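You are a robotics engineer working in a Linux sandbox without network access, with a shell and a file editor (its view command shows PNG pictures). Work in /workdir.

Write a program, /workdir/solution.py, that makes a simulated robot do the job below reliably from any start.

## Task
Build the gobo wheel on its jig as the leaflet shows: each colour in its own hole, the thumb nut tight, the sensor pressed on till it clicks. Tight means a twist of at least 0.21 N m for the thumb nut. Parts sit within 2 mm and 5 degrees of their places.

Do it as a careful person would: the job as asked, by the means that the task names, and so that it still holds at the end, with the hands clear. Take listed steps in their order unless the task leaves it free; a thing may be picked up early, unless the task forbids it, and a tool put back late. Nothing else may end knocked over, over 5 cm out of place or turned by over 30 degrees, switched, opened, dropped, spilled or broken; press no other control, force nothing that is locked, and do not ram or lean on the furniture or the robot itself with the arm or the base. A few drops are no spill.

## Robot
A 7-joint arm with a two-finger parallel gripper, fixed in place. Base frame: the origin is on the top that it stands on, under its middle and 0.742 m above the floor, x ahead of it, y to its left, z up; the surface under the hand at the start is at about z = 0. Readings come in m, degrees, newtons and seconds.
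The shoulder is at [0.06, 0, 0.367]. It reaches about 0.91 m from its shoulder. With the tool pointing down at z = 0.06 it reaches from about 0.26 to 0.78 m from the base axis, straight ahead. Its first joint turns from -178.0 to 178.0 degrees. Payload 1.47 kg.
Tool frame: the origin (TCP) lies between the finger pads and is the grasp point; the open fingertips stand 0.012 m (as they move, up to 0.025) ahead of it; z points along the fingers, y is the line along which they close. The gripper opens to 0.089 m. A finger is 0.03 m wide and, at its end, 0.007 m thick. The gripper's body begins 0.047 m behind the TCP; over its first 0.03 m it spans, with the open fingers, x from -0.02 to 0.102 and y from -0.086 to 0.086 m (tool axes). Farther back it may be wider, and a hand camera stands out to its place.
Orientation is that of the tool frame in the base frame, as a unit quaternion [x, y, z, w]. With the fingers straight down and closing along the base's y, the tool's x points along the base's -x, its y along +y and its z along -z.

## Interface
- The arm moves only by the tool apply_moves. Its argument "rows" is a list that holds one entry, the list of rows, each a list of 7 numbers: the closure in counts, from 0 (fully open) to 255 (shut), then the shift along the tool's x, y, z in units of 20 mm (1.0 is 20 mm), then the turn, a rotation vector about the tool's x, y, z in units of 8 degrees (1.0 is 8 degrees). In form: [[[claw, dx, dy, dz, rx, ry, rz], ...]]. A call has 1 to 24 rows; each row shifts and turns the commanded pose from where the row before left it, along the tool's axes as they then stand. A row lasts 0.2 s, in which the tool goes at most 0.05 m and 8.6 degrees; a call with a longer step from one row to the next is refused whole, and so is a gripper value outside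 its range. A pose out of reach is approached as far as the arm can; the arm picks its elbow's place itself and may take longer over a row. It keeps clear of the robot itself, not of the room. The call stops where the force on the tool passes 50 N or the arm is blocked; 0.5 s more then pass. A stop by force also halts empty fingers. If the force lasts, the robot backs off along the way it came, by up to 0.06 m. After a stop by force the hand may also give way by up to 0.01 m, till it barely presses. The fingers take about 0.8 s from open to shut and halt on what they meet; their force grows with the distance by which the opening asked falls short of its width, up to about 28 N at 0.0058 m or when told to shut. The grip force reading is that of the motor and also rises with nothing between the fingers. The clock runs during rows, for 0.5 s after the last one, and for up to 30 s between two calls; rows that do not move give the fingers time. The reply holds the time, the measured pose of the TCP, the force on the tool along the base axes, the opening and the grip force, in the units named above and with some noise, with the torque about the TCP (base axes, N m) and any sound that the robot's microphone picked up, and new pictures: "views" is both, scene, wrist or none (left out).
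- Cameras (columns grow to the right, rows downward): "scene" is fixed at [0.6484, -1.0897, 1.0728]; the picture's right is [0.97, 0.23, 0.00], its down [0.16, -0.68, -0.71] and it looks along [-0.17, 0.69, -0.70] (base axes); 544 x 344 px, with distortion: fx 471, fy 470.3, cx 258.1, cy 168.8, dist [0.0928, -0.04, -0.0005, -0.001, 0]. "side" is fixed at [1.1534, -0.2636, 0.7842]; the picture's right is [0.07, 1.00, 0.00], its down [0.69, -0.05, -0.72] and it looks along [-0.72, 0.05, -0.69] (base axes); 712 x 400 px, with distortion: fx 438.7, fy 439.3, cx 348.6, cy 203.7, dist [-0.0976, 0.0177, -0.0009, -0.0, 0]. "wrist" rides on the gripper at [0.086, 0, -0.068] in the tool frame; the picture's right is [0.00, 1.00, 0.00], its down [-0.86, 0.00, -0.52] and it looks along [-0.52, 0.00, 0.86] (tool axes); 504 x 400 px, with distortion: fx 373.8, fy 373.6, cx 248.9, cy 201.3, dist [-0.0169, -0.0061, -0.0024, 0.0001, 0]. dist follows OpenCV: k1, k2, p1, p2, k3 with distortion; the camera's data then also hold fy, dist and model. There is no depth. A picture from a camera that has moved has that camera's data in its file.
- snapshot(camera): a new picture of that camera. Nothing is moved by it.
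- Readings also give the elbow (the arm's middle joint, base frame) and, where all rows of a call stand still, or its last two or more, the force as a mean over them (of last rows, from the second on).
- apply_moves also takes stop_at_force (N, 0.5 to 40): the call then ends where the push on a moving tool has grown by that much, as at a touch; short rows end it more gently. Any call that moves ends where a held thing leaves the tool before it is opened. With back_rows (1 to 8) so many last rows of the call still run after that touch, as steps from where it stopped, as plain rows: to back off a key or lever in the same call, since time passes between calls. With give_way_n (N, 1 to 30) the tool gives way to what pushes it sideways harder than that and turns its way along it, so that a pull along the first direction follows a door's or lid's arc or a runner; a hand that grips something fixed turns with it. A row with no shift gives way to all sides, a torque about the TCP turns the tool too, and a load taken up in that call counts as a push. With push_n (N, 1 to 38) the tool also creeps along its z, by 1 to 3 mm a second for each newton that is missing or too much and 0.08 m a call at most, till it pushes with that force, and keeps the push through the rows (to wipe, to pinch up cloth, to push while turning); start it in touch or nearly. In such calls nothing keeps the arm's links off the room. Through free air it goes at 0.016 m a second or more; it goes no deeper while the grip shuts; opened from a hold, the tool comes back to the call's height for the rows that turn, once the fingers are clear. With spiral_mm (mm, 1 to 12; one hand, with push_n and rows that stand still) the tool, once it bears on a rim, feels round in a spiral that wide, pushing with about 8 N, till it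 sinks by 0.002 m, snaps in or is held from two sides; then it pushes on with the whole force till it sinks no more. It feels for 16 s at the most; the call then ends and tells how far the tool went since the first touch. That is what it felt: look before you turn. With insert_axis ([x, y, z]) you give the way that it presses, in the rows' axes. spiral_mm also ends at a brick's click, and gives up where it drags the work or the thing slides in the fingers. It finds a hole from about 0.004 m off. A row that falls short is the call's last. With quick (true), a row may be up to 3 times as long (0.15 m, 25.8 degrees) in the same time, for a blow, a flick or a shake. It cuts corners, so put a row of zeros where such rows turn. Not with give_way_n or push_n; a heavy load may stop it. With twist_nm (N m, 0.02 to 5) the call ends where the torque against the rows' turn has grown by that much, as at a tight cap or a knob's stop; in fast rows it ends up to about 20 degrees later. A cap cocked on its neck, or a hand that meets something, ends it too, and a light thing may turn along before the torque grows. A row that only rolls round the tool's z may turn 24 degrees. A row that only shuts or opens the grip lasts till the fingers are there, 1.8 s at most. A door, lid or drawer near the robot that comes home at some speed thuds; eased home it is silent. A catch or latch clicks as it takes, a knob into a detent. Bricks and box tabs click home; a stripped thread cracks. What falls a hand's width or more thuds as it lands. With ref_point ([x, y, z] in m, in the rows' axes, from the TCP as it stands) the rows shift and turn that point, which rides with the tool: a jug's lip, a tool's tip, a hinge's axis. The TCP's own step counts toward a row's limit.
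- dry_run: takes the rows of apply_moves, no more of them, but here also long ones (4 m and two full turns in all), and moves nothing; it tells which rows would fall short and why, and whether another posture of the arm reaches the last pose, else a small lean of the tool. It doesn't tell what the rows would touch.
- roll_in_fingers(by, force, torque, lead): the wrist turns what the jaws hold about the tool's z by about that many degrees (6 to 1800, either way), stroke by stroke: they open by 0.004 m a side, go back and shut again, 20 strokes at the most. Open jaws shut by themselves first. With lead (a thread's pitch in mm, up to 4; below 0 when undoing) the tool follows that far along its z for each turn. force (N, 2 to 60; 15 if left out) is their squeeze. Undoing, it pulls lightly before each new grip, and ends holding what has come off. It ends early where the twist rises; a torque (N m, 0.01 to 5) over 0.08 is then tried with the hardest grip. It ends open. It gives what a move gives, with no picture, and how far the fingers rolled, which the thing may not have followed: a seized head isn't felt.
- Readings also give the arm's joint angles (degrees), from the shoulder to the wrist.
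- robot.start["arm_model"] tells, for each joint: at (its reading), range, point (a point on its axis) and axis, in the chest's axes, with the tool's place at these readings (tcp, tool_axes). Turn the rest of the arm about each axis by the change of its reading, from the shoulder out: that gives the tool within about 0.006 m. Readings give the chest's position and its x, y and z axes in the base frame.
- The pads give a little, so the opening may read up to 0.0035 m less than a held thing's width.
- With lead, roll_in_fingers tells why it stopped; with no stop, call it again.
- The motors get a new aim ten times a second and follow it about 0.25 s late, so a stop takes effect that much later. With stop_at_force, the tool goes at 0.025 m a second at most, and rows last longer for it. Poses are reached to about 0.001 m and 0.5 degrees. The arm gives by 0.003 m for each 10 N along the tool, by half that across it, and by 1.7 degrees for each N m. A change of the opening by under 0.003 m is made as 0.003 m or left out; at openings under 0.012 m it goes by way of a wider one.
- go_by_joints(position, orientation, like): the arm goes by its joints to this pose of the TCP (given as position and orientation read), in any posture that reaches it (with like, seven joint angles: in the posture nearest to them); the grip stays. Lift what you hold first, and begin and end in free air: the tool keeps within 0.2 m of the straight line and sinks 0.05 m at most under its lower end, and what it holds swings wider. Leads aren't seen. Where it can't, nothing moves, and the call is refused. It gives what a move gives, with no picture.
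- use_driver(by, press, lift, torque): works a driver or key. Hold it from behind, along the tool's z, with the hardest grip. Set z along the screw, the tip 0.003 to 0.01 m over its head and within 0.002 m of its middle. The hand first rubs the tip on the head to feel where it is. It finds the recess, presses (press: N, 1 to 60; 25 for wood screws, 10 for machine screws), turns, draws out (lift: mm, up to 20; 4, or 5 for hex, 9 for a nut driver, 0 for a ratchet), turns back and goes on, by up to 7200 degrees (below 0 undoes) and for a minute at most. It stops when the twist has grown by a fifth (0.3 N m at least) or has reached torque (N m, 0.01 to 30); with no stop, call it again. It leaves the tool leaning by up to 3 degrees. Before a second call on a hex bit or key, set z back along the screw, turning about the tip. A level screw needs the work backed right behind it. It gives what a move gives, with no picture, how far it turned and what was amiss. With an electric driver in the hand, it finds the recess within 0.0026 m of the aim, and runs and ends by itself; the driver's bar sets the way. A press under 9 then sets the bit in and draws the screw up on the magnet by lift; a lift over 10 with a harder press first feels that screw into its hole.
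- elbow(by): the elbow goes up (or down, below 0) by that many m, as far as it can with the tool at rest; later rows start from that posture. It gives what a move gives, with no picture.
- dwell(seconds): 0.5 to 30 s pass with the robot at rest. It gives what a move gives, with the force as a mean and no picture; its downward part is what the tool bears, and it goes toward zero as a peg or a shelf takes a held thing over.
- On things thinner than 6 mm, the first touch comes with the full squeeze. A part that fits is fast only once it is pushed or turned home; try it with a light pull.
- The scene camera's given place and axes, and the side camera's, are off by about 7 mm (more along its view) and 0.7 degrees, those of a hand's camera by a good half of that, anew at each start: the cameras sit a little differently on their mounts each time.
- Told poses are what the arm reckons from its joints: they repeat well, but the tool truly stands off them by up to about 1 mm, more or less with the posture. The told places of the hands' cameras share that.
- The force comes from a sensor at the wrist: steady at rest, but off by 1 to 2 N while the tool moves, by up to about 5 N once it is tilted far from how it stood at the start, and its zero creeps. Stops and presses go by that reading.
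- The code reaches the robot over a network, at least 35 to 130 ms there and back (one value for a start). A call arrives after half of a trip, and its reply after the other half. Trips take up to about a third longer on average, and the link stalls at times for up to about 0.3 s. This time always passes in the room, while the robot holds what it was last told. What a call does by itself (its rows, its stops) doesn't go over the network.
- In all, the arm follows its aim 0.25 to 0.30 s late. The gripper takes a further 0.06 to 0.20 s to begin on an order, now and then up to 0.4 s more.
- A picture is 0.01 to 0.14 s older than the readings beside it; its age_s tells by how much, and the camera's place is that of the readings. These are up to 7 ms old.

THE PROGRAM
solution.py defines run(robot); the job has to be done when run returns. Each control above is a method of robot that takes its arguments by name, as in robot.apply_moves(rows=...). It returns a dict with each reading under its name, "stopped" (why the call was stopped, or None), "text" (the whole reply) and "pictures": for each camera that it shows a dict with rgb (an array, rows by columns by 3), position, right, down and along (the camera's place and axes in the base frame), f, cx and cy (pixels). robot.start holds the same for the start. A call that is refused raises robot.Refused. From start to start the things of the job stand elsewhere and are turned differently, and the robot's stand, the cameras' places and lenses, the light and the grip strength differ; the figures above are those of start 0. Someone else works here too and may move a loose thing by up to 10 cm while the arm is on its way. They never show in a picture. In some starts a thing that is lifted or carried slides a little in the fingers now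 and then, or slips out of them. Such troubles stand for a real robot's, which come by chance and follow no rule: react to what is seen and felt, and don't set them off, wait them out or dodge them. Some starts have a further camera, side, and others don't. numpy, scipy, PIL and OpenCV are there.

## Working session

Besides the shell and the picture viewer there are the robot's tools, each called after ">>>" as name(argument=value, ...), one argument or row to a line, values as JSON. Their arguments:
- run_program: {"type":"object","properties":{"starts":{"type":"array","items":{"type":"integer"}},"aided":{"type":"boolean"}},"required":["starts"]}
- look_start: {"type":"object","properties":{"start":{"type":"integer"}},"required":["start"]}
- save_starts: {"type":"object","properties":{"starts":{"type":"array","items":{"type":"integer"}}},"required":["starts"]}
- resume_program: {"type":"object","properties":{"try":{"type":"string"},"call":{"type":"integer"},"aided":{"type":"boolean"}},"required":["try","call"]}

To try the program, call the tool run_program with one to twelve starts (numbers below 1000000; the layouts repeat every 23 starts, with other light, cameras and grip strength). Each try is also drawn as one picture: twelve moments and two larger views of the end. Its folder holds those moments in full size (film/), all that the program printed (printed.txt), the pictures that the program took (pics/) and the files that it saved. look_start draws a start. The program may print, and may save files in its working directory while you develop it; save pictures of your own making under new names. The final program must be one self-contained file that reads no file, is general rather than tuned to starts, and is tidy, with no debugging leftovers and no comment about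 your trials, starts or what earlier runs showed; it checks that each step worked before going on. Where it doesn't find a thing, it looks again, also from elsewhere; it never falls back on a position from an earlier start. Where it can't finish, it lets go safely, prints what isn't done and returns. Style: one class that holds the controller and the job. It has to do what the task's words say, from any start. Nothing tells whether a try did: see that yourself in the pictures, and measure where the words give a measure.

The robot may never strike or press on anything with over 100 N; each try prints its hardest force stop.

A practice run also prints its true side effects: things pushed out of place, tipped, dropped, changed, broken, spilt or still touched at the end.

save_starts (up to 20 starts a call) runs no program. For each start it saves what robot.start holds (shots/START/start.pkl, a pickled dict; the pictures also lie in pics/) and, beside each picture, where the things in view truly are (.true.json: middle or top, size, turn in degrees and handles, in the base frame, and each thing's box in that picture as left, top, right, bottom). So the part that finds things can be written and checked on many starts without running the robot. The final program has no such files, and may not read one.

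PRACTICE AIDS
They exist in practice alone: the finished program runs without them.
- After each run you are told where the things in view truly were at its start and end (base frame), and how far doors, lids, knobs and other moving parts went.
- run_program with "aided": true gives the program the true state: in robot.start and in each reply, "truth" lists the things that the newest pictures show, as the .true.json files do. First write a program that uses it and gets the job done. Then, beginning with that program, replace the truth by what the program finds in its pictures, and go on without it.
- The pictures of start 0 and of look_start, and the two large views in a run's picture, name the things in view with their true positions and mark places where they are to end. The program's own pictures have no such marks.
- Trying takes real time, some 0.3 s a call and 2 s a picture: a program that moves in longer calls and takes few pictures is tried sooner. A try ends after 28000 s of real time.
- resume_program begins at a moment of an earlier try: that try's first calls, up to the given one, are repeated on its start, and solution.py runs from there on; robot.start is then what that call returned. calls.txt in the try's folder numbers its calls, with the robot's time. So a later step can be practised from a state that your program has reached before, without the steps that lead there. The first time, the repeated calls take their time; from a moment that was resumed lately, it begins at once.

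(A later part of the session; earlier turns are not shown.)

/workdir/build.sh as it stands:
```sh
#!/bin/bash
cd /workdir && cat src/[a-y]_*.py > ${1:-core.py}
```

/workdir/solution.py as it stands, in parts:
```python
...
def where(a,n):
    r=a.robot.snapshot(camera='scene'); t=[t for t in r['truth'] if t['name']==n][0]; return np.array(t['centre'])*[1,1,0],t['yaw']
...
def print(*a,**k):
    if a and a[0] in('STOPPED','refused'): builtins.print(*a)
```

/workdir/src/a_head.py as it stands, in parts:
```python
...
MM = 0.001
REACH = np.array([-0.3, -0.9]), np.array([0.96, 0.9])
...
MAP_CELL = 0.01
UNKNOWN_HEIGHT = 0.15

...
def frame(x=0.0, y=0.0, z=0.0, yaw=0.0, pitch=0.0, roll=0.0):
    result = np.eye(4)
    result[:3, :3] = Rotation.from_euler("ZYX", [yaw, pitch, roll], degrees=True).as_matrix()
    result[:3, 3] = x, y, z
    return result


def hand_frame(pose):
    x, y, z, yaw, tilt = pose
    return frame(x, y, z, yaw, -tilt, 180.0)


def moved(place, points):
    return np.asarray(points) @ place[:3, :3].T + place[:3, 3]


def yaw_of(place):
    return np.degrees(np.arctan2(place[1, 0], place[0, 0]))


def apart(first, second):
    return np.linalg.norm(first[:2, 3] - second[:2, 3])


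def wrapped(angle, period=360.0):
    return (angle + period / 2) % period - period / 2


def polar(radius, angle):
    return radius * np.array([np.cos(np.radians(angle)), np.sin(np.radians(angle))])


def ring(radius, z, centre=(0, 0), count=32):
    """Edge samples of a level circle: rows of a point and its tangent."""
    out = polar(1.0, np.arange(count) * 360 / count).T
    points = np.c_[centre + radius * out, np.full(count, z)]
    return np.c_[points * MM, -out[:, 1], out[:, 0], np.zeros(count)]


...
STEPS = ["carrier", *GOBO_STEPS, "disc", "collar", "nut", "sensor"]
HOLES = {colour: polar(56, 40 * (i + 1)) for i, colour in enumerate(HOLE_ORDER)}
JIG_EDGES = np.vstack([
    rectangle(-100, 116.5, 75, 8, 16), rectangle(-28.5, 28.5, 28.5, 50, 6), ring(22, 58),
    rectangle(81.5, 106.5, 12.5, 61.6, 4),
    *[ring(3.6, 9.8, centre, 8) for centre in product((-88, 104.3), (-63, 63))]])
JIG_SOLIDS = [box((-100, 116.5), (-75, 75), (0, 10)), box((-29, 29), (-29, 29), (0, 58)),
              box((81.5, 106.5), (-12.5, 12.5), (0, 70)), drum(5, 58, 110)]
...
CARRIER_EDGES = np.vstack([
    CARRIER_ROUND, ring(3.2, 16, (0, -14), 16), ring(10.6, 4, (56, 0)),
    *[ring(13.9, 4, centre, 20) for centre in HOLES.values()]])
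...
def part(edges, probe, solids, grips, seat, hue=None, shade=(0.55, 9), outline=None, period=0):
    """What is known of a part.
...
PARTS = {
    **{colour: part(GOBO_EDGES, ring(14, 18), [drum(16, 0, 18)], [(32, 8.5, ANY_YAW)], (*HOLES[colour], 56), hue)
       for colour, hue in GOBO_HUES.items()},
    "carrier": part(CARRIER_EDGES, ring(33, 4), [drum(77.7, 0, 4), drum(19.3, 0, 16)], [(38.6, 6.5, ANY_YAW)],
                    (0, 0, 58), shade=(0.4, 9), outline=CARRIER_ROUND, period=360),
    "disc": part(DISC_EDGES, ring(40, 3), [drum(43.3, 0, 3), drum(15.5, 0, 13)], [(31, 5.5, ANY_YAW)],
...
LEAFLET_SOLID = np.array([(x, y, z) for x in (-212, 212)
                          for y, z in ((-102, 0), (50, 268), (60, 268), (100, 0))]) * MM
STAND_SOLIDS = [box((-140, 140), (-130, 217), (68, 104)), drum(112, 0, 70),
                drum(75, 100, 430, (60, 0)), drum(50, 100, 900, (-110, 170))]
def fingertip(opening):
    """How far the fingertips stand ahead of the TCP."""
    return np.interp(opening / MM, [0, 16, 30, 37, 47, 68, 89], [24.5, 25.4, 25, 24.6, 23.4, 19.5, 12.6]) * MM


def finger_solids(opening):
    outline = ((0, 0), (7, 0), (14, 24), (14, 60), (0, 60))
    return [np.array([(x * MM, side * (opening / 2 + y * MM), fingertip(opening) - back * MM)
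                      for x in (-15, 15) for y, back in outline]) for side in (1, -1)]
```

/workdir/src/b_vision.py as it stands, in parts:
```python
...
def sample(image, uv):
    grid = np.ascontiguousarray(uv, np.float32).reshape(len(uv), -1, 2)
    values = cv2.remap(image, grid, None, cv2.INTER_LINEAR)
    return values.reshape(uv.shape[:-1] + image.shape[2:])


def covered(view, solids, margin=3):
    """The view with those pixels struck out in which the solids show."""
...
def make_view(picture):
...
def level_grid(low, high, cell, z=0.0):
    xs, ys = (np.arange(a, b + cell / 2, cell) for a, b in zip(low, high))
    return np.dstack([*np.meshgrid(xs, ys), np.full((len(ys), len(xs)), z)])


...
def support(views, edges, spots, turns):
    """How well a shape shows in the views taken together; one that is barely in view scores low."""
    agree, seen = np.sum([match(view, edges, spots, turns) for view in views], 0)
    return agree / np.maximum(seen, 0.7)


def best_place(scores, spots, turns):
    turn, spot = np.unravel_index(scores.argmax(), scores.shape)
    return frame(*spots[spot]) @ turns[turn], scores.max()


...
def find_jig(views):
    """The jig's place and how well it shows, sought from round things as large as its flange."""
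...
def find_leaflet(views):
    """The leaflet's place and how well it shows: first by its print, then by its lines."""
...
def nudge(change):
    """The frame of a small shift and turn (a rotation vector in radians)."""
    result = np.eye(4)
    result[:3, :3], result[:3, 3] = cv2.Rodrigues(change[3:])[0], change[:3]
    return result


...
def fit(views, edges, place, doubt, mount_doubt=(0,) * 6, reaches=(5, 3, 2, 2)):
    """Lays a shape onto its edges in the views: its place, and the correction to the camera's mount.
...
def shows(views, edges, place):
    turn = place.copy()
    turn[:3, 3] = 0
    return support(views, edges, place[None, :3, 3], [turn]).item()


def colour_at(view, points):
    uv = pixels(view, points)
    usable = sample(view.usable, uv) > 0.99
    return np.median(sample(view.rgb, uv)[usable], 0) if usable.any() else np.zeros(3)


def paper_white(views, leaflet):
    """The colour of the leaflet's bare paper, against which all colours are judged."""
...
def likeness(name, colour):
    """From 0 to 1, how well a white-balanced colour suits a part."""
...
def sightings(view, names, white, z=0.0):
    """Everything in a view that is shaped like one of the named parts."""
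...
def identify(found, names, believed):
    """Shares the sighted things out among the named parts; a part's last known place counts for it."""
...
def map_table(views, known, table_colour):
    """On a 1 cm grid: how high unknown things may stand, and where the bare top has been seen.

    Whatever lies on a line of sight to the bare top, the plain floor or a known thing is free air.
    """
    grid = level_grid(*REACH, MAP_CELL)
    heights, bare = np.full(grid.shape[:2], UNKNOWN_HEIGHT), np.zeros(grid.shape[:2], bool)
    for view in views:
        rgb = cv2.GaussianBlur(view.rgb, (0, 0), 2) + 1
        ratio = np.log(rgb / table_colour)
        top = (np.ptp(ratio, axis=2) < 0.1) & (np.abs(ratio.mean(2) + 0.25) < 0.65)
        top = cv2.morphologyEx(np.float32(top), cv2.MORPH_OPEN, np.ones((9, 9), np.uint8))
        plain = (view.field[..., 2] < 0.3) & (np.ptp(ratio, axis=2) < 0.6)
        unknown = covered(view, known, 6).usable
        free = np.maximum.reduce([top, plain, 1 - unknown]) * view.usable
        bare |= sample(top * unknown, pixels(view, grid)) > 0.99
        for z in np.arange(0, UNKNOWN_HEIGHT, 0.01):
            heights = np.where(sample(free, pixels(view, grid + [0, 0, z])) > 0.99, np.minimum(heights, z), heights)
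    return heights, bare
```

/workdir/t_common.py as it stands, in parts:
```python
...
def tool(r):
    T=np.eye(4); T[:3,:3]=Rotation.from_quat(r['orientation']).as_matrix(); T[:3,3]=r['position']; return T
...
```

View /workdir/v/a.png

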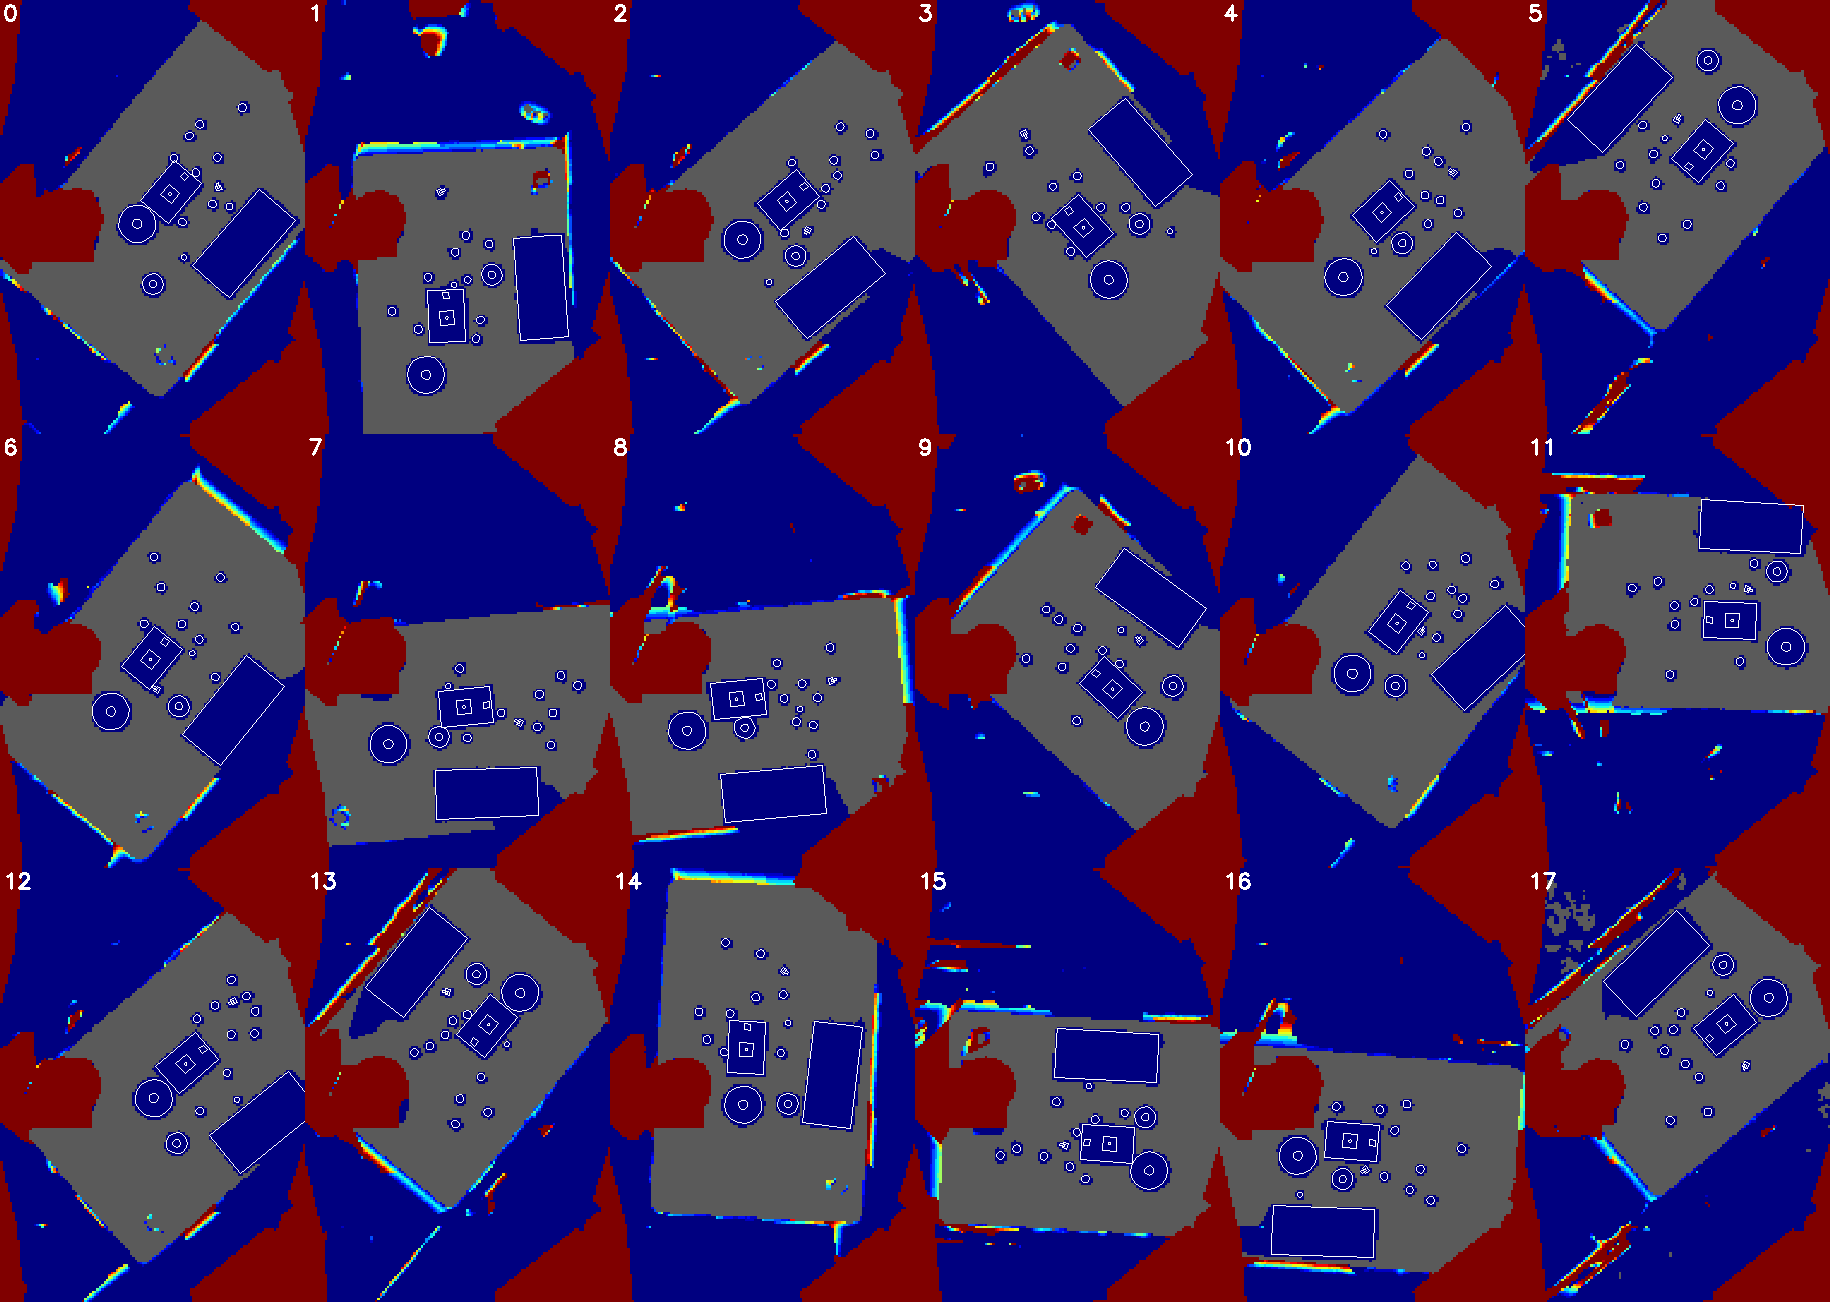

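```bash
cd /workdir && sed -i 's/plain = (view.field\[..., 2\] < 0.3) & (np.ptp(ratio, axis=2) < 0.6)/plain = (view.field[..., 2] < 0.28) \& (np.ptp(ratio, axis=2) < 0.45)/; s/    return heights, bare/    return cv2.dilate(heights, np.ones((3, 3), np.uint8)), bare/' src/b_vision.py
cat > src/c_plan.py <<'E'


# ---------------------------------------------------------------- room for the hand

SHOULDER = np.array([0.06, 0.0, 0.367])
UPPER_ARM, FOREARM, WRIST_OFFSET, WRIST_TO_TCP = 0.298, 0.351, 0.076, 0.247
MOST_TWIST = 160.0


def bearing(point):
    """Distance and direction of a point from the arm's first axis."""
    x, y = point[0] - SHOULDER[0], point[1] - SHOULDER[1]
    return np.hypot(x, y), np.degrees(np.arctan2(y, x))


def pose_at(radius, direction, z, twist=0.0, tilt=0.0):
    """A hand pose about the arm's first axis; with no twist the camera is on the far side."""
    return np.array([*(SHOULDER[:2] + polar(radius, direction)), z, direction + twist, tilt])


def about_arm(pose):
    radius, direction = bearing(pose)
    return np.array([radius, direction, pose[2], wrapped(pose[3] - direction), pose[4]])


def pose_of(tool):
    return np.array([*tool[:3, 3], yaw_of(tool), np.degrees(np.arcsin(tool[2, 0]))])


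def raised(pose, by):
    return pose + [0, 0, by, 0, 0]


def drawn_back(pose, by):
    return pose - np.r_[by * hand_frame(pose)[:3, 2], 0, 0]


def looking_at(point, distance, twist, tilt):
    """The hand pose from which the wrist camera has a point a little above the picture's middle."""
    pose = np.array([0, 0, 0, bearing(point)[1] + twist, tilt])
    pose[:3] = point - moved(hand_frame(pose), [0.086 - 0.42 * distance, 0, -0.068 + 0.91 * distance])
    return pose


def swing(poses, shift, turn):
    """The poses, in steps no longer than given, of a swing about the arm's first axis."""
    steps = []
    for start, end in zip(poses, poses[1:]):
        a, b = about_arm(start), about_arm(end)
        change = b - a
        length = np.linalg.norm([change[0], np.radians(change[1]) * max(a[0], b[0]), change[2]])
        count = int(max(length / shift, np.hypot(change[1] + change[3], change[4]) / turn)) + 1
        steps += [pose_at(*(a + change * (i + 1) / count)) for i in range(count)]
    return np.array(steps)


def skin(xs, ys, zs):
    """Points on the faces of a box, about 12 mm apart."""
    axes = [np.linspace(low, high, int((high - low) / 12) + 2) for low, high in (xs, ys, zs)]
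    return np.array([point for point in product(*axes)
                     if any(value in limits for value, limits in zip(point, (xs, ys, zs)))]) * MM


HAND_BODY = np.vstack([skin((-25, 25), (-50, 50), (-90, -47)), skin((72, 108), (-24, 24), (-98, -58)),
                       skin((40, 75), (-8, 8), (-125, -100)), skin((-55, -33), (-20, 20), (-125, -85))])


def hand_points(opening):
    tip, half = fingertip(opening) / MM, opening / 2 / MM
    outline = [(half + out, tip - back) for out, back in
               ((0, 0), (7, 0), (0, 8), (8, 8), (0, 16), (9, 16), (0, 24), (14, 24), (14, 34), (22, 45))]
    outline += [(39 + 0.9 * half, -38)] + [(50 + 0.82 * half, z) for z in (-50, -64, -78, -90)]
    return np.vstack([np.array([(x, side * y, z) for x in np.linspace(-15, 15, 5)
                                for y, z in outline for side in (1, -1)]) * MM, HAND_BODY])


def arm_spheres(tools):
    """Spheres along wrist and forearm for each tool frame, their radii, and which frames are in reach."""
    axis = tools[:, :3, 2]
    wrist = tools[:, :3, 3] - WRIST_TO_TCP * axis
    outward = (wrist - SHOULDER) * [1, 1, 0]
    across = outward - (outward * axis).sum(1, keepdims=True) * axis
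    joint = wrist - WRIST_OFFSET * across / np.linalg.norm(across, axis=1, keepdims=True)
    span = np.linalg.norm(joint - SHOULDER, axis=1, keepdims=True)
    along = (joint - SHOULDER) / span
    upward = [0, 0, 1] - along[:, 2:] * along
    foot = (span ** 2 + UPPER_ARM ** 2 - FOREARM ** 2) / (2 * span)
    elbow = SHOULDER + foot * along + upward / np.linalg.norm(upward, axis=1, keepdims=True) * np.sqrt(
        np.maximum(UPPER_ARM ** 2 - foot ** 2, 0))
    centres = [tools[:, :3, 3] - back * axis for back in (0.115, 0.15, 0.19, 0.23, 0.27)]
    centres += [joint + share * (elbow - joint) for share in (0, 0.2, 0.4, 0.6)]
    twist = wrapped(np.degrees(np.arctan2(tools[:, 1, 0], tools[:, 0, 0]) - np.arctan2(*outward.T[1::-1])))
    in_reach = (span[:, 0] < UPPER_ARM + FOREARM - 0.004) & (np.abs(twist) < MOST_TWIST) & (
        np.linalg.norm(outward, axis=1) > 0.215)
    return np.stack(centres, 1), np.repeat([0.055, 0.07], [5, 4]), in_reach


def gaps(poses, points, solids, heights):
    """For each hand pose: its gap to each solid and to the table, its depth in unknown space, its reach."""
    tools = np.array([hand_frame(pose) for pose in poses])
    centres, radii, in_reach = arm_spheres(tools)
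    cloud = np.concatenate([points @ tools[:, :3, :3].transpose(0, 2, 1) + tools[:, None, :3, 3], centres], 1)
    radii = np.r_[np.zeros(len(points)), radii]
    result = np.full((len(poses), len(solids) + 1), 0.05)
    for column, corners in zip(result.T, solids):
        near = ((cloud > corners.min(0) - 0.05 - radii[:, None])
                & (cloud < corners.max(0) + 0.05 + radii[:, None])).all(2)
        which, point = np.nonzero(near)
        planes = ConvexHull(corners).equations
        np.minimum.at(column, which, (cloud[near] @ planes[:, :3].T + planes[:, 3]).max(1) - radii[point])
    lowest = cloud[..., 2] - radii
    result[:, -1] = lowest.min(1)
    unknown = sample(np.float32(heights), (cloud[..., :2] - REACH[0]) / MAP_CELL)
    return result, np.maximum(unknown - np.maximum(lowest, 0.015), 0).max(1), in_reach


def ways(start, goal):
    """Ways from one hand pose to another, the lowest and most direct first."""
    yield [start, goal]
    for z, pulled_in in product((0.1, 0.13, 0.16, 0.19, 0.23, 0.28, 0.34, 0.42), (False, True)):
        if z > min(start[2], goal[2]):
            corners = [about_arm(pose) for pose in (start, goal)]
            for corner in corners:
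                corner[2] = max(corner[2], z)
                corner[0] = np.clip(corner[0], 0.32, 0.62) if pulled_in else corner[0]
            yield [start, *(pose_at(*corner) for corner in corners), goal]


def grasp_pose(place, width, tips, turn, tilt):
    """The hand pose that takes a standing part; a leaning hand meets it with its fingers' low corners."""
    pose = np.array([0, 0, 0, yaw_of(place) + turn, tilt])
    off_middle = -11 * MM * np.clip(tilt / 30, -1, 1)
    height = tips + (15 * MM - abs(off_middle)) * abs(np.sin(np.radians(tilt)))
    pose[:3] = place[:3, 3] + [0, 0, height] - moved(hand_frame(pose), [off_middle, 0, fingertip(width)])
    return pose
E
cat > src/d_job.py <<'E'


# ---------------------------------------------------------------- the controller and the job

class GoboWheelBuilder:
    """Drives the arm, keeps track of the things on the table and works through the leaflet's steps."""

    def __init__(self, robot):
        self.robot = robot
        self.claw = 0
        self.mount = np.eye(4)          # correction to the wrist camera's told place
        self.jig = self.leaflet = self.white = self.bare = None
        self.heights = np.zeros(level_grid(*REACH, MAP_CELL).shape[:2])
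        self.loose = {}                 # name: where the part was last seen
        self.fitted = {}                # name: where the part sits on the jig
        self.held = None
        self.take(robot.start)

    # ------------------------------------------------------------ moving

    def take(self, reply, aim=None):
        """Notes a reply.  Rows count from the commanded pose, which readings show only with some scatter."""
        self.reply, self.opening = reply, reply["opening"]
        self.tool = np.eye(4)
        self.tool[:3, :3] = Rotation.from_quat(reply["orientation"]).as_matrix()
        self.tool[:3, 3] = reply["position"]
        miss = np.linalg.inv(self.tool if aim is None else aim) @ self.tool
        if aim is None or reply["stopped"] or np.linalg.norm(miss[:3, 3]) > 0.003:
            self.aim = self.tool
        else:
            self.aim = aim @ nudge(0.3 * np.r_[miss[:3, 3], Rotation.from_matrix(miss[:3, :3]).as_rotvec()])
        return reply

    def rows_through(self, tools):
        rows = []
        for before, after in zip([self.aim, *tools], tools):
            step = np.linalg.inv(before) @ after
            turn = Rotation.from_matrix(step[:3, :3]).as_rotvec(degrees=True)
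            rows.append([self.claw, *(step[:3, 3] / 0.02).tolist(), *(turn / 8).tolist()])
        return rows

    def follow(self, tools, **options):
        """Moves through the tool frames, one to a row; tells why it was stopped, if it was."""
        for first in range(0, len(tools), 24):
            batch = tools[first:first + 24]
            if self.take(self.robot.apply_moves(rows=[self.rows_through(batch)], **options), batch[-1])["stopped"]:
                return self.reply["stopped"]
        return None

    def straight(self, pose, step=0.02, **options):
        change = np.linalg.inv(self.aim) @ hand_frame(pose)
        change = np.r_[change[:3, 3], Rotation.from_matrix(change[:3, :3]).as_rotvec()]
        count = int(max(np.linalg.norm(change[:3]) / step, np.degrees(np.linalg.norm(change[3:])) / 6)) + 1
        return self.follow([self.aim @ nudge(change * (i + 1) / count) for i in range(count)], **options)

    def feel(self, pose, force=5.0):
        """Goes slowly toward a pose; true if something was touched on the way."""
        return bool(self.straight(pose, step=0.004, stop_at_force=force))

    def rise(self, by):
        self.straight(raised(pose_of(self.aim), by), step=0.012)

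    def set_jaws(self, opening):
        """Opens to about that width; 0 grips as hard as the hand can."""
        self.claw = round(np.interp(opening / MM, [0, 16.1, 29.9, 46.9, 68, 88.9], [255, 210, 170, 120, 60, 0]))
        self.follow([self.aim])

    def solids(self, but=None):
        """The known things as convex solids in the base frame."""
        things = [(self.jig, JIG_SOLIDS), (self.leaflet, [LEAFLET_SOLID])]
        things += [(place, PARTS[name].solids) for name, place in {**self.loose, **self.fitted}.items()
                   if name != but]
        return STAND_SOLIDS + [moved(place, solid) for place, solids in things if place is not None
                               for solid in solids]

    def room(self, poses, opening=None, but=None, cargo=False):
        points = hand_points(self.opening if opening is None else opening)
        if cargo and self.held:
            corners = np.vstack(PARTS[self.held.name].solids)
            points = np.vstack([points, *(moved(self.held.grip, corners * [k, k, 1]) for k in (1, 0.7, 0.4, 0.1))])
        return gaps(poses, points, self.solids(but), self.heights)

    def crowding(self, poses, opening=None, but=None, least=0.002):
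        """A cost for each hand pose: low with room to spare, infinite if it doesn't fit or is out of reach."""
        gap, unknown, in_reach = self.room(poses, opening, but)
        cost = (np.maximum(0.012 - gap[:, :-1], 0) ** 2).sum(1) / 0.004 ** 2 + unknown / 0.005
        cost += np.array([(about_arm(pose)[3] / 90) ** 2 for pose in poses])
        return np.where(in_reach & (gap[:, :-1].min(1) > least) & (gap[:, -1] > 0), cost, np.inf)

    def route(self, goal):
        """The lowest way to a hand pose that keeps clear of things, or None."""
        start, options = pose_of(self.aim), []
        ends, unknown_at_ends, _ = self.room([start, goal], cargo=True)
        wanted = np.minimum(ends.min(0) - 0.002, 0.02)
        for way in ways(start, goal):
            gap, unknown, in_reach = self.room(swing(way, 0.012, 5), cargo=True)
            if in_reach[3:].all() and (gap.min(0) > np.minimum(wanted, 0.004)).all():
                options.append((max((wanted - gap.min(0)).max(), unknown.max() - unknown_at_ends.max()), way))
                if options[-1][0] <= 0:
                    break
        return min(options, key=lambda option: option[0])[1] if options else None

    def travel(self, goal, then=None):
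        """Goes to a hand pose, if the arm can get there and on to a further one."""
        way = self.route(goal)
        if way is None:
            return False
        coarse = swing(way + ([] if then is None else [then]), 0.15, 30)
        coarse = coarse[np.unique(np.linspace(0, len(coarse) - 1, 24).round().astype(int))]
        if "fall short" in self.robot.dry_run(rows=[self.rows_through([hand_frame(p) for p in coarse])])["text"]:
            return False
        if self.follow([hand_frame(pose) for pose in swing(way, 0.04, 8)]) and not self.held:
            self.rise(0.05)
        return np.linalg.norm(self.tool[:3, 3] - goal[:3]) < 0.01

    def travel_to_best(self, poses, costs, lead_in=lambda pose: pose):
        """Goes to the lead-in of the cheapest pose that can be reached; gives its index, or None."""
        for index in np.argsort(costs)[:12]:
            if np.isfinite(costs[index]) and self.travel(lead_in(poses[index]), poses[index]):
                return index
        return None

    def unwind(self):
        """Rises and brings the arm into its plain upright posture."""
        self.straight(np.r_[self.tool[:2, 3], max(self.tool[2, 3], 0.45), pose_of(self.tool)[3:]], step=0.04)
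        direction = np.clip(bearing(self.tool[:3, 3])[1], -90, 90)
        goal = hand_frame(pose_at(0.45, direction, 0.45, tilt=10))
        self.take(self.robot.go_by_joints(position=goal[:3, 3].tolist(), like=[direction, -10, 0, 100, 0, 70, 0],
                                          orientation=Rotation.from_matrix(goal[:3, :3]).as_quat().tolist()))

    # ------------------------------------------------------------ looking

    def look(self):
        """A wrist picture taken at rest, with the fingers struck out."""
        self.follow([self.aim], views="wrist")
        view = make_view(self.reply["pictures"]["wrist"])
        view.camera = view.camera @ self.mount
        return covered(view, [moved(self.tool, solid) for solid in finger_solids(self.opening)], 1)

    def look_at(self, point, distance, twist=0.0, tilt=15.0):
        """A picture of a point from as near the given side as the arm has room for, or None."""
        choices = np.array(list(product((1, 1.25, 1.6), range(-120, 121, 30), (-15, 0, 15, 31, 45))))
        poses = [looking_at(point, distance * further, turn, lean) for further, turn, lean in choices]
        costs = self.crowding(poses, least=0.015) * 0.1 + np.abs(choices - [1, twist, tilt]) @ [4, 1 / 30, 1 / 20]
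        return None if self.travel_to_best(poses, costs) is None else self.look()

    def survey(self, offset=0.0):
        """Pictures of the whole table in reach, from well above everything on it."""
        self.set_jaws(0.089)
        inner = [pose_at(0.45, direction + offset, 0.42, tilt=10) for direction in range(-90, 91, 45)]
        outer = [pose_at(0.62, direction - offset, 0.42, tilt=31) for direction in range(85, -86, -34)]
        return [self.look() for pose in inner + outer if self.travel(pose)]

    def study_table(self):
        """Finds jig, leaflet and parts, and sets the camera's mount right on the jig."""
        views = []
        for offset in (0, 17, -17):
            views += self.survey(offset)
            clear = [covered(view, STAND_SOLIDS) for view in views]
            (jig, jig_score), (leaflet, leaflet_score) = find_jig(clear), find_leaflet(clear)
            if jig_score > 0.38 and leaflet_score > 0.35:
                break
        else:
            raise RuntimeError("the jig or the leaflet was not found")
        self.jig, self.leaflet, self.white = jig, leaflet, paper_white(clear, leaflet)

        close = [self.look_at(jig[:3, 3] + [0, 0, 0.04], 0.27, twist, tilt)
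                 for twist, tilt in ((-90, 15), (90, 15), (0, 31), (0, 0))]
        close = [covered(view, STAND_SOLIDS) for view in close if view]
        self.jig, self.mount = fit(close, JIG_EDGES, jig, (4, 4, 0, 0, 0, 2), (3, 3, 3, 0.5, 0.5, 0.5),
                                   reaches=(9, 6, 4, 3, 2, 2))
        for view in views + close:
            view.camera = view.camera @ self.mount
        if shows(close, JIG_EDGES, self.jig) < 0.45:
            raise RuntimeError("the jig does not look as expected")

        self.find_parts(views)
        known = self.solids()
        near_jig = np.vstack([moved(self.jig, ring(radius, 0, count=60)[:, :3]) for radius in (140, 170, 200)])
        colours = [colour_at(covered(view, known), near_jig) for view in close]
        self.heights, self.bare = map_table(views, known, np.median(colours, 0) + 1)

    def find_parts(self, views):
        """Notes the loose parts that the views show, and gives their names."""
        names = [name for name in STEPS if name not in self.fitted and not (self.held and self.held.name == name)]
        fixed = STAND_SOLIDS + [moved(self.leaflet, LEAFLET_SOLID)] + [moved(self.jig, each) for each in JIG_SOLIDS]
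        fixed += [moved(place, each) for name, place in self.fitted.items() for each in PARTS[name].solids]
        found = [sight for view in views for sight in sightings(covered(view, fixed, 1), names, self.white)]
        places = {name: sight.place for name, sight in identify(found, names, self.loose).items()}
        self.loose.update(places)
        return set(places)

    def search(self, name):
        """Looks for a part around its last known place, from two sides, and then all over the table."""
        self.set_jaws(0.089)
        if name in self.loose:
            spot = self.loose[name][:3, 3]
            for twist in (-30, 30):
                view = self.look_at(spot, 0.42, twist)
                if view and name in self.find_parts([view]):
                    return
            del self.loose[name]
        for offset in (17, 0):
            if name in self.find_parts(self.survey(offset)):
                return
        raise RuntimeError(f"{name} was not found")

    # ------------------------------------------------------------ taking parts

    def seat_poses(self, name, grip):
        """The hand poses that bring a part, held in that way, to its seat, and their costs."""
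        base = self.fitted["carrier"] if name in HOLES else self.jig
        seat = frame(*moved(base, PARTS[name].seat * [1, 1, 0])[:2], PARTS[name].seat[2], yaw_of(self.jig))
        poses = [pose_of(seat @ frame(yaw=turn) @ np.linalg.inv(grip))
                 for turn in range(0, 360, PARTS[name].period or 10)]
        return poses, self.crowding(poses, self.held.width + 0.007 if self.held else 0.046, least=0.0)

    def grasps(self, name):
        """The ways to take a part: hand pose, width, opening, whether it can go on the jig so, and cost."""
        place, found = self.loose[name], []
        for (width, tips, turns), tilt in product(PARTS[name].grips, (0, 12, -12, 22, -22, 32, -32, 42, 50)):
            if tilt and min((each.cost for each in found), default=np.inf) < 10 + abs(tilt) / 5:
                continue
            poses = [grasp_pose(place, width, tips, turn, tilt) for turn in turns]
            onward = np.full(len(poses), 10 + abs(tilt) / 5)
            for i, pose in enumerate(poses if not tilt else []):
                grip = np.linalg.inv(hand_frame(pose)) @ place
                onward[i] = min(self.seat_poses(name, grip)[1].min() / 2, 10) if PARTS[name].period == 360 else 0
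            for spare, penalty in ((0.016, 0), (0.008, 2)):
                costs = np.maximum(*(self.crowding([drawn_back(pose, back) for pose in poses], width + spare, name)
                                     for back in (0, 0.035)))
                found += [SimpleNamespace(pose=pose, width=width, opening=width + spare, direct=more < 10,
                                          cost=cost + more + penalty)
                          for pose, cost, more in zip(poses, costs, onward) if np.isfinite(cost)]
        return found

    def take_up(self, name):
        """One attempt to grip a part and lift it; gives the grasp, or None."""
        if name not in self.loose:
            self.search(name)
        for distance in (0.12, 0.036):
            before, grasps = self.loose[name], self.grasps(name)
            if not grasps:
                raise RuntimeError(f"there is no room to take {name}")
            if distance < 0.1:
                self.set_jaws(min(grasps, key=lambda each: each.cost).opening)
            index = self.travel_to_best([each.pose for each in grasps], [each.cost for each in grasps],
                                        lambda pose: drawn_back(pose, distance))
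            if index is None:
                raise RuntimeError(f"{name} is out of reach")
            grasp = grasps[index]
            if abs(self.opening - grasp.opening) > 0.003 and distance < 0.1:
                self.set_jaws(grasp.opening)
            if name not in self.find_parts([self.look()]):
                self.rise(0.04)
                self.search(name)
                return None
        place = self.loose[name]
        if not PARTS[name].period:
            place = frame(*place[:3, 3], yaw_of(before))
        turned = wrapped(yaw_of(place) - yaw_of(before), PARTS[name].period or 360)
        if apart(place, before) > 0.005 or abs(turned) > 8:
            return None
        pose = grasp.pose + np.r_[place[:3, 3] - before[:3, 3], turned, 0]
        self.straight(drawn_back(pose, 0.03))
        if not self.feel(pose):
            self.set_jaws(0)
            if abs(self.opening - grasp.width) < 0.003 and self.note_grip(name, grasp.width, place):
                self.rise(0.04)
                return grasp
            self.set_jaws(grasp.opening)
        self.straight(drawn_back(pose, 0.04))
        return None

    def note_grip(self, name, width, place):
        """Measures how the part, still standing, sits between the closed fingers; false if it isn't the part."""
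        view, shape = self.look(), PARTS[name]
        place, _ = fit([view], shape.edges, place, (2, 2, 0, 0, 0, 3 * bool(shape.period)), reaches=(8, 5, 3, 2))
        colour = colour_at(view, moved(place, shape.probe)) / self.white
        if shows([view], shape.edges, place) < 0.4 or (
                name in HOLES and max(HOLES, key=lambda each: likeness(each, colour)) != name):
            return False
        seen, _ = fit([view], shape.edges, place, HELD_DOUBT, reaches=(3, 2, 2))
        to_tool = np.linalg.inv(self.tool)
        self.held = SimpleNamespace(name=name, width=width, grip=to_tool @ place, seen=to_tool @ seen)
        del self.loose[name]
        return True

    def still_held(self):
        return abs(self.opening - self.held.width) < 0.004

    def check_grip(self, view):
        """Follows a part that has slid in the fingers; false if it is no longer seen there."""
        held, edges = self.held, PARTS[self.held.name].edges
        start = self.tool @ held.seen
        spots = start[:3, 3] + [self.tool[:3, :3] @ [x, 0, z] * MM for x in range(-14, 15) for z in range(-6, 15)]
        level = np.eye(4)
        level[:3, :3] = start[:3, :3]
        turns = [nudge(np.r_[0, 0, 0, self.tool[:3, 1] * np.radians(angle)]) @ level for angle in range(-36, 37, 4)]
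        found, _ = best_place(support([view], edges, spots, turns), spots, turns)
        fits = [fit([view], edges, each, HELD_DOUBT, reaches=(3, 2, 2))[0] for each in (start, found)]
        scores = [shows([view], edges, each) for each in fits]
        seen = np.linalg.inv(self.tool) @ fits[int(scores[1] > scores[0] + 0.05)]
        held.grip, held.seen = seen @ np.linalg.inv(held.seen) @ held.grip, seen
        return max(scores) > 0.4

    def let_go(self):
        """Opens a little and draws straight back; gives where the part was left."""
        held, self.held = self.held, None
        place = self.tool @ held.grip
        self.set_jaws(held.width + 0.007)
        self.straight(drawn_back(pose_of(self.aim), 0.036), step=0.012)
        return place

    def set_aside(self):
        """Stands the held part on a bare spot of the table from which it is easy to take."""
        name, grid = self.held.name, level_grid(*REACH, MAP_CELL)
        free = np.uint8(self.bare)
        for corners in self.solids():
            cv2.fillConvexPoly(free, cv2.convexHull(np.int32(np.round((corners[:, :2] - REACH[0]) / MAP_CELL))), 0)
        spare = cv2.distanceTransform(free, cv2.DIST_L2, 5) * MAP_CELL - PARTS[name].radius
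        radius = np.linalg.norm(grid[..., :2] - SHOULDER[:2], axis=2)
        spots = grid[::2, ::2][((spare > 0.04) & (radius > 0.3) & (radius < 0.64))[::2, ::2]]
        spots = spots[np.argsort(np.linalg.norm(spots - self.tool[:3, 3], axis=1))[:150]]
        poses = []
        for spot in spots:
            level = pose_of(frame(*spot) @ np.linalg.inv(self.held.grip))
            poses.append(pose_of(frame(*spot, bearing(spot)[1] - level[3]) @ np.linalg.inv(self.held.grip)))
        costs = self.crowding(poses, self.held.width + 0.016, least=0.0) + np.arange(len(poses)) / 30 if poses else []
        index = self.travel_to_best(poses, costs, lambda pose: raised(pose, 0.03))
        if index is None or not self.still_held():
            return False
        self.feel(raised(poses[index], -0.012), 4)
        place = self.let_go()
        self.loose[name] = frame(*place[:2, 3], 0.0, yaw_of(place))
        return True

    def pick(self, name):
        """Takes a part in a way in which it can go on the jig, moving it to a better spot first if need be."""
        for _ in range(8):
            grasp = self.take_up(name)
            if grasp and (grasp.direct or not self.set_aside()):
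                return
        raise RuntimeError(f"{name} could not be gripped")

    # ------------------------------------------------------------ fitting parts

    def follow_carrier(self, view):
        """Measures the carrier anew, as it has some play on its drive pin."""
        hiding = [moved(place, solid) for name, place in self.fitted.items() if name != "carrier"
                  for solid in PARTS[name].solids]
        if self.held:
            hiding += [moved(self.tool @ self.held.grip, solid) for solid in PARTS[self.held.name].solids]
        self.fitted["carrier"], _ = fit([covered(view, hiding, 2)], CARRIER_EDGES, self.fitted["carrier"],
                                        (1, 1, 0, 0, 0, 2), reaches=(6, 4, 2, 2))

    def foot_above_seat(self):
        return (self.tool @ self.held.grip)[2, 3] - PARTS[self.held.name].seat[2]

    def lower_onto_seat(self, name):
        """Lines the held part up over its seat and lowers it by feel; true once it sits."""
        hover = (0.017 if name in HOLES else 0.014 if name == "sensor" else 0.116 - PARTS[name].seat[2])
        rest = 0.009 if name == "nut" else 0.001 if name == "sensor" else 0.0
        poses, costs = self.seat_poses(name, self.held.grip)
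        index = self.travel_to_best(poses, costs, lambda pose: raised(pose, hover))
        for attempt in range(3):
            if index is None or not self.still_held():
                return False
            view = self.look()
            if not self.check_grip(view):
                return False
            if name in HOLES:
                self.follow_carrier(view)
            poses, costs = self.seat_poses(name, self.held.grip)
            pose = poses[index]
            if not np.isfinite(costs[index]):
                return False
            self.straight(raised(pose, hover - 0.003))
            self.feel(raised(pose, rest - 0.003), 4)
            if self.foot_above_seat() > rest + 0.0025 and attempt:
                self.follow([self.aim] * 2, push_n=6, spiral_mm=3)
                self.feel(raised(pose_of(self.aim), -self.foot_above_seat() + rest - 0.003), 4)
            if self.foot_above_seat() < rest + 0.0025:
                return True
            self.straight(raised(pose, hover), step=0.01)
        return False

    def sits_right(self, name, place):
        """Looks whether a part that has been let go sits where it belongs, and notes it if so."""
        view, shape = self.look(), PARTS[name]
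        seen, _ = fit([view], shape.edges, frame(*place[:2, 3], shape.seat[2], yaw_of(place)),
                      (1.5, 1.5, 0, 0, 0, 3 * bool(shape.period)))
        self.fitted[name] = seen
        self.log_fit(name, view, seen)
        return True

    def tighten_nut(self):
        for _ in range(8):
            self.take(self.robot.roll_in_fingers(by=720, force=20, torque=0.3, lead=1.5))
            if self.reply["stopped"]:
                break
        self.claw = 125
        print("nut", self.reply["stopped"], self.tool[2, 3])

    def press_sensor(self):
        top = self.fitted["sensor"][:3, 3] + [0, 0, 0.021]
        self.set_jaws(0)
        pose = np.r_[top + [0, 0, fingertip(0.0)], pose_of(self.aim)[3], 0]
        self.straight(raised(pose, 0.008))
        self.feel(raised(pose, -0.003), 4)
        for force in (15, 25, 32, 38):
            self.follow([self.aim] * 4, push_n=force)
            print("press", force, self.reply["contact_force"], self.reply.get("heard"), self.tool[2, 3])
            if "snap" in self.reply["text"]:
                break
        self.rise(0.04)

    def fit_part(self, name):
        for _ in range(5):
            self.pick(name)
            if self.lower_onto_seat(name):
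                if name == "nut":
                    self.tighten_nut()
                if self.sits_right(name, self.let_go()):
                    if name == "sensor":
                        self.press_sensor()
                    return
            elif self.still_held():
                self.set_aside()
            else:
                print("LOST", name)
                self.held = None
                self.rise(0.05)
        raise RuntimeError(f"{name} could not be fitted")

    def build(self):
        try:
            self.unwind()
            self.study_table()
            for name in STEPS:
                self.fit_part(name)
            print("The gobo wheel is built.")
        except (RuntimeError, self.robot.Refused) as trouble:
            print(f"Stopped: {trouble}. Not done: {', '.join(name for name in STEPS if name not in self.fitted)}.")
        self.rise(0.1)


def run(robot):
    GoboWheelBuilder(robot).build()
E
sed -i 's/^UNKNOWN_HEIGHT = 0.15/UNKNOWN_HEIGHT = 0.15\nHELD_DOUBT = (3, 3, 3, 4, 4, 3)/' src/a_head.py
cat > src/z_dev.py <<'E'


# ---- development instrumentation (not in the final program)
import pickle as _pk, time as _time, functools as _ft
np.set_printoptions(precision=4, suppress=True, linewidth=220)
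_B = GoboWheelBuilder
_LOG = []
def _f(x):
    if isinstance(x, np.ndarray) and x.shape == (4, 4):
        return "<%.1f %.1f %.1f y%.1f t%.1f>" % (*(x[:3, 3] * 1000), yaw_of(x), np.degrees(np.arccos(min(1, abs(x[2, 2])))))
    if isinstance(x, np.ndarray) and x.shape == (5,):
        return "(%.1f %.1f %.1f y%.1f t%.1f tw%.0f)" % (*(x[:3] * 1000), x[3], x[4], about_arm(x)[3])
    if isinstance(x, SimpleNamespace):
        return "view" if hasattr(x, "rgb") else "{" + " ".join(f"{k}={_f(v)}" for k, v in vars(x).items()) + "}"
    if isinstance(x, float): return "%.4f" % x
    if isinstance(x, (list, tuple)) and len(x) > 4: return f"[{len(x)}]"
    if isinstance(x, (list, tuple)): return "[" + " ".join(map(_f, x)) + "]"
    return str(x)[:150]
def _trace(name, after=None):
    inner = getattr(_B, name, None)
    if inner is None: return
    def outer(self, *a, **k):
        t0 = _time.process_time()
        r = inner(self, *a, **k)
        print("%6.1f" % self.reply["time_s"], name, *[_f(x) for x in a if not callable(x)], "->", _f(r), after(self) if after else "", "cpu%.1f" % (_time.process_time() - t0))
        return r
    setattr(_B, name, outer)
_pos = lambda s: _f(pose_of(s.tool)) + " F" + str(s.reply["contact_force"]) + " o%.1f" % (s.opening * 1000)
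_trace("travel", lambda s: "q" + str([round(q) for q in s.reply["joint angles"]]))
_trace("feel", lambda s: _pos(s) + (" foot%.1f" % (s.foot_above_seat() * 1000) if s.held else ""))
for _n in ("note_grip", "check_grip"): _trace(_n, lambda s: _f(s.held) + " o%.1f" % (s.opening * 1000))
_trace("follow_carrier", lambda s: _f(np.linalg.inv(s.jig) @ s.fitted["carrier"]))
_trace("study_table", lambda s: f"jig {_f(s.jig)} mount {s.mount[:3,3]*1000} {Rotation.from_matrix(s.mount[:3,:3]).as_rotvec(degrees=True)} white {s.white}\n" + " ".join(f"{n}{_f(p)}" for n, p in s.loose.items()))
for _n in ("find_parts", "search", "take_up", "set_aside", "lower_onto_seat", "let_go", "sits_right", "unwind", "recover", "rescue"): _trace(_n)
def _log_fit(self, name, view, seen):
    free, _ = fit([view], PARTS[name].edges, seen, HELD_DOUBT, reaches=(3, 2, 2))
    base = self.fitted["carrier"] if name in HOLES else self.jig
    want = frame(*moved(base, PARTS[name].seat * [1, 1, 0])[:2], PARTS[name].seat[2], yaw_of(self.jig))
    print("   FIT", name, _f(np.linalg.inv(want) @ seen), "free", _f(np.linalg.inv(want) @ free), "shows %.2f %.2f" % (shows([view], PARTS[name].edges, seen), shows([view], PARTS[name].edges, free)))
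_B.log_fit = _log_fit
_look = _B.look
def _look2(self):
    v = _look(self)
    _LOG.append(dict(t=self.reply["time_s"], pic=self.reply["pictures"]["wrist"], tool=self.tool, opening=self.opening, mount=self.mount, truth=self.reply.get("truth"),
                     held=self.held and dict(vars(self.held)), loose=dict(self.loose), fitted=dict(self.fitted), jig=self.jig, leaflet=self.leaflet, white=self.white))
    return v
_B.look = _look2
_take = _B.take
def _take2(self, reply, aim=None):
    if reply.get("heard"): print("   HEARD", reply["heard"], reply["time_s"])
    if reply.get("stopped") and "as much as was asked" not in reply["stopped"]: print("   STOPPED", reply["stopped"], reply["time_s"])
    return _take(self, reply, aim)
_B.take = _take2
def run(robot):
    try:
        GoboWheelBuilder(robot).build()
    finally:
        _pk.dump(_LOG, open("log.pkl", "wb"))
E
cat > mk.sh <<'E'
#!/bin/bash
cd /workdir && cat src/[a-y]_*.py src/z_dev.py > solution.py && ./build.sh && python3 -c "import solution"
E
chmod +x mk.sh; ./mk.sh && wc solution.py
```

```text
 1129  6859 57418 solution.py
```

>>> run_program(
  starts=[0],
  aided=true,
)

```text
start 0: the program ran to its end; ended at 488 s after 315 calls; force stops 0; side effects: none; picture: runs/011_start0/film.png
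truly, at the start (base frame, m): gobo carrier middle [0.268, 0.029, 0.008], turned -31.0 degrees; red gobo middle [0.485, -0.337, 0.009], turned -42.0 degrees; white gobo middle [0.421, -0.245, 0.009], turned 4.0 degrees; green gobo middle [0.706, -0.456, 0.009], turned 45.0 degrees; orange gobo middle [0.456, 0.021, 0.009], turned 86.0 degrees; purple gobo middle [0.513, -0.185, 0.009], turned 138.0 degrees; yellow gobo middle [0.528, -0.386, 0.009], turned 161.0 degrees; blue gobo middle [0.603, -0.249, 0.009], turned 101.0 degrees; pink gobo middle [0.581, -0.054, 0.009], turned 133.0 degrees; retaining disc middle [0.334, 0.28, 0.007], turned -65.0 degrees; nylon collar middle [0.462, 0.169, 0.005], turned 64.0 degrees; thumb nut middle [0.652, -0.044, 0.007], turned 11.0 degrees; index sensor middle [0.606, -0.127, 0.011], turned 77.0 degrees; leaflet middle [0.716, 0.114, 0.133], turned -49.0 degrees
truly, at the end (base frame, m): gobo carrier middle [0.405, -0.096, 0.066], turned -51.0 degrees; red gobo middle [0.485, -0.337, 0.009], turned -42.0 degrees; white gobo middle [0.422, -0.245, 0.009], turned 2.0 degrees; green gobo middle [0.425, -0.045, 0.065], turned 73.0 degrees; orange gobo middle [0.387, -0.044, 0.065], turned 6.0 degrees; purple gobo middle [0.513, -0.185, 0.009], turned 138.0 degrees; yellow gobo middle [0.528, -0.386, 0.009], turned 161.0 degrees; blue gobo middle [0.603, -0.249, 0.009], turned 101.0 degrees; pink gobo middle [0.581, -0.054, 0.009], turned 133.0 degrees; retaining disc middle [0.334, 0.28, 0.007], turned -65.0 degrees; nylon collar middle [0.462, 0.169, 0.005], turned 64.0 degrees; thumb nut middle [0.652, -0.044, 0.007], turned 11.0 degrees; index sensor middle [0.606, -0.127, 0.011], turned 77.0 degrees
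u1.5
 424.7 travel (422.6 -245.2 69.4 y270.0 t0.0 tw-56) (422.6 -245.2 33.4 y270.0 t0.0 tw-56) -> True q[11, 34, -40, 131, 47, 30, 22] cpu0.0
 425.6 find_parts [view] -> {'white', 'purple'}  cpu1.7
 430.4 feel (422.5 -244.9 33.4 y270.0 t0.0 tw-56) -> False (422.3 -244.5 33.3 y-90.0 t-0.1 tw-56) F[0.0, 0.3, 0.4] o48.0 cpu0.0
 432.5 note_grip white 0.0320 <422.5 -244.9 0.0 y0.0 t0.0> -> False None o31.9 cpu0.1
 435.1 take_up white -> None  cpu3.7
 436.6 travel (422.5 -244.9 153.4 y270.0 t0.0 tw-56) (422.5 -244.9 33.4 y270.0 t0.0 tw-56) -> True q[25, 22, -58, 134, 30, 38, 34] cpu0.0
 437.5 find_parts [view] -> {'pink', 'white', 'purple'}  cpu1.4
 441.3 travel (422.2 -245.1 69.4 y270.0 t0.0 tw-56) (422.2 -245.1 33.4 y270.0 t0.0 tw-56) -> True q[10, 34, -40, 132, 47, 30, 22] cpu0.0
 442.1 find_parts [view] -> {'white', 'purple'}  cpu1.5
 446.7 feel (422.6 -244.5 33.4 y270.0 t0.0 tw-56) -> False (422.4 -244.0 33.1 y-90.0 t-0.2 tw-56) F[0.3, 0.1, 0.4] o48.0 cpu0.0
 449.4 note_grip white 0.0320 <422.6 -244.5 0.0 y0.0 t0.0> -> False None o31.9 cpu0.1
 452.0 take_up white -> None  cpu3.4
 453.5 travel (422.6 -244.5 153.4 y270.0 t0.0 tw-56) (422.6 -244.5 33.4 y270.0 t0.0 tw-56) -> True q[25, 22, -58, 134, 30, 38, 34] cpu0.0
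 454.4 find_parts [view] -> {'pink', 'white', 'purple'}  cpu1.8
 458.7 travel (422.6 -245.0 69.4 y270.0 t0.0 tw-56) (422.6 -245.0 33.4 y270.0 t0.0 tw-56) -> True q[10, 34, -40, 132, 47, 30, 22] cpu0.0
 459.6 find_parts [view] -> {'white', 'purple'}  cpu1.3
 464.0 feel (422.2 -244.9 33.4 y270.0 t0.0 tw-56) -> False (421.9 -245.2 33.5 y-90.0 t0.0 tw-56) F[0.5, -0.1, 0.5] o48.0 cpu0.0
 466.6 note_grip white 0.0320 <422.2 -244.9 0.0 y0.0 t0.0> -> False None o31.9 cpu0.1
 469.0 take_up white -> None  cpu3.6
 470.4 travel (422.2 -244.9 153.4 y270.0 t0.0 tw-56) (422.2 -244.9 33.4 y270.0 t0.0 tw-56) -> True q[25, 22, -58, 134, 30, 38, 34] cpu0.0
 471.2 find_parts [view] -> {'pink', 'white', 'purple'}  cpu1.6
 475.2 travel (422.3 -245.1 69.4 y270.0 t0.0 tw-56) (422.3 -245.1 33.4 y270.0 t0.0 tw-56) -> True q[10, 34, -40, 132, 47, 30, 22] cpu0.0
 476.0 find_parts [view] -> {'white', 'purple'}  cpu1.5
 480.8 feel (422.2 -244.6 33.4 y270.0 t0.0 tw-56) -> False (422.1 -244.5 33.2 y-90.0 t0.1 tw-56) F[0.5, 0.1, 0.8] o48.0 cpu0.0
 482.9 note_grip white 0.0320 <422.2 -244.6 0.0 y0.0 t0.0> -> False None o31.9 cpu0.1
 485.5 take_up white -> None  cpu3.6
Stopped: white could not be gripped. Not done: white, red, pink, blue, yellow, purple, disc, collar, nut, sensor.
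```

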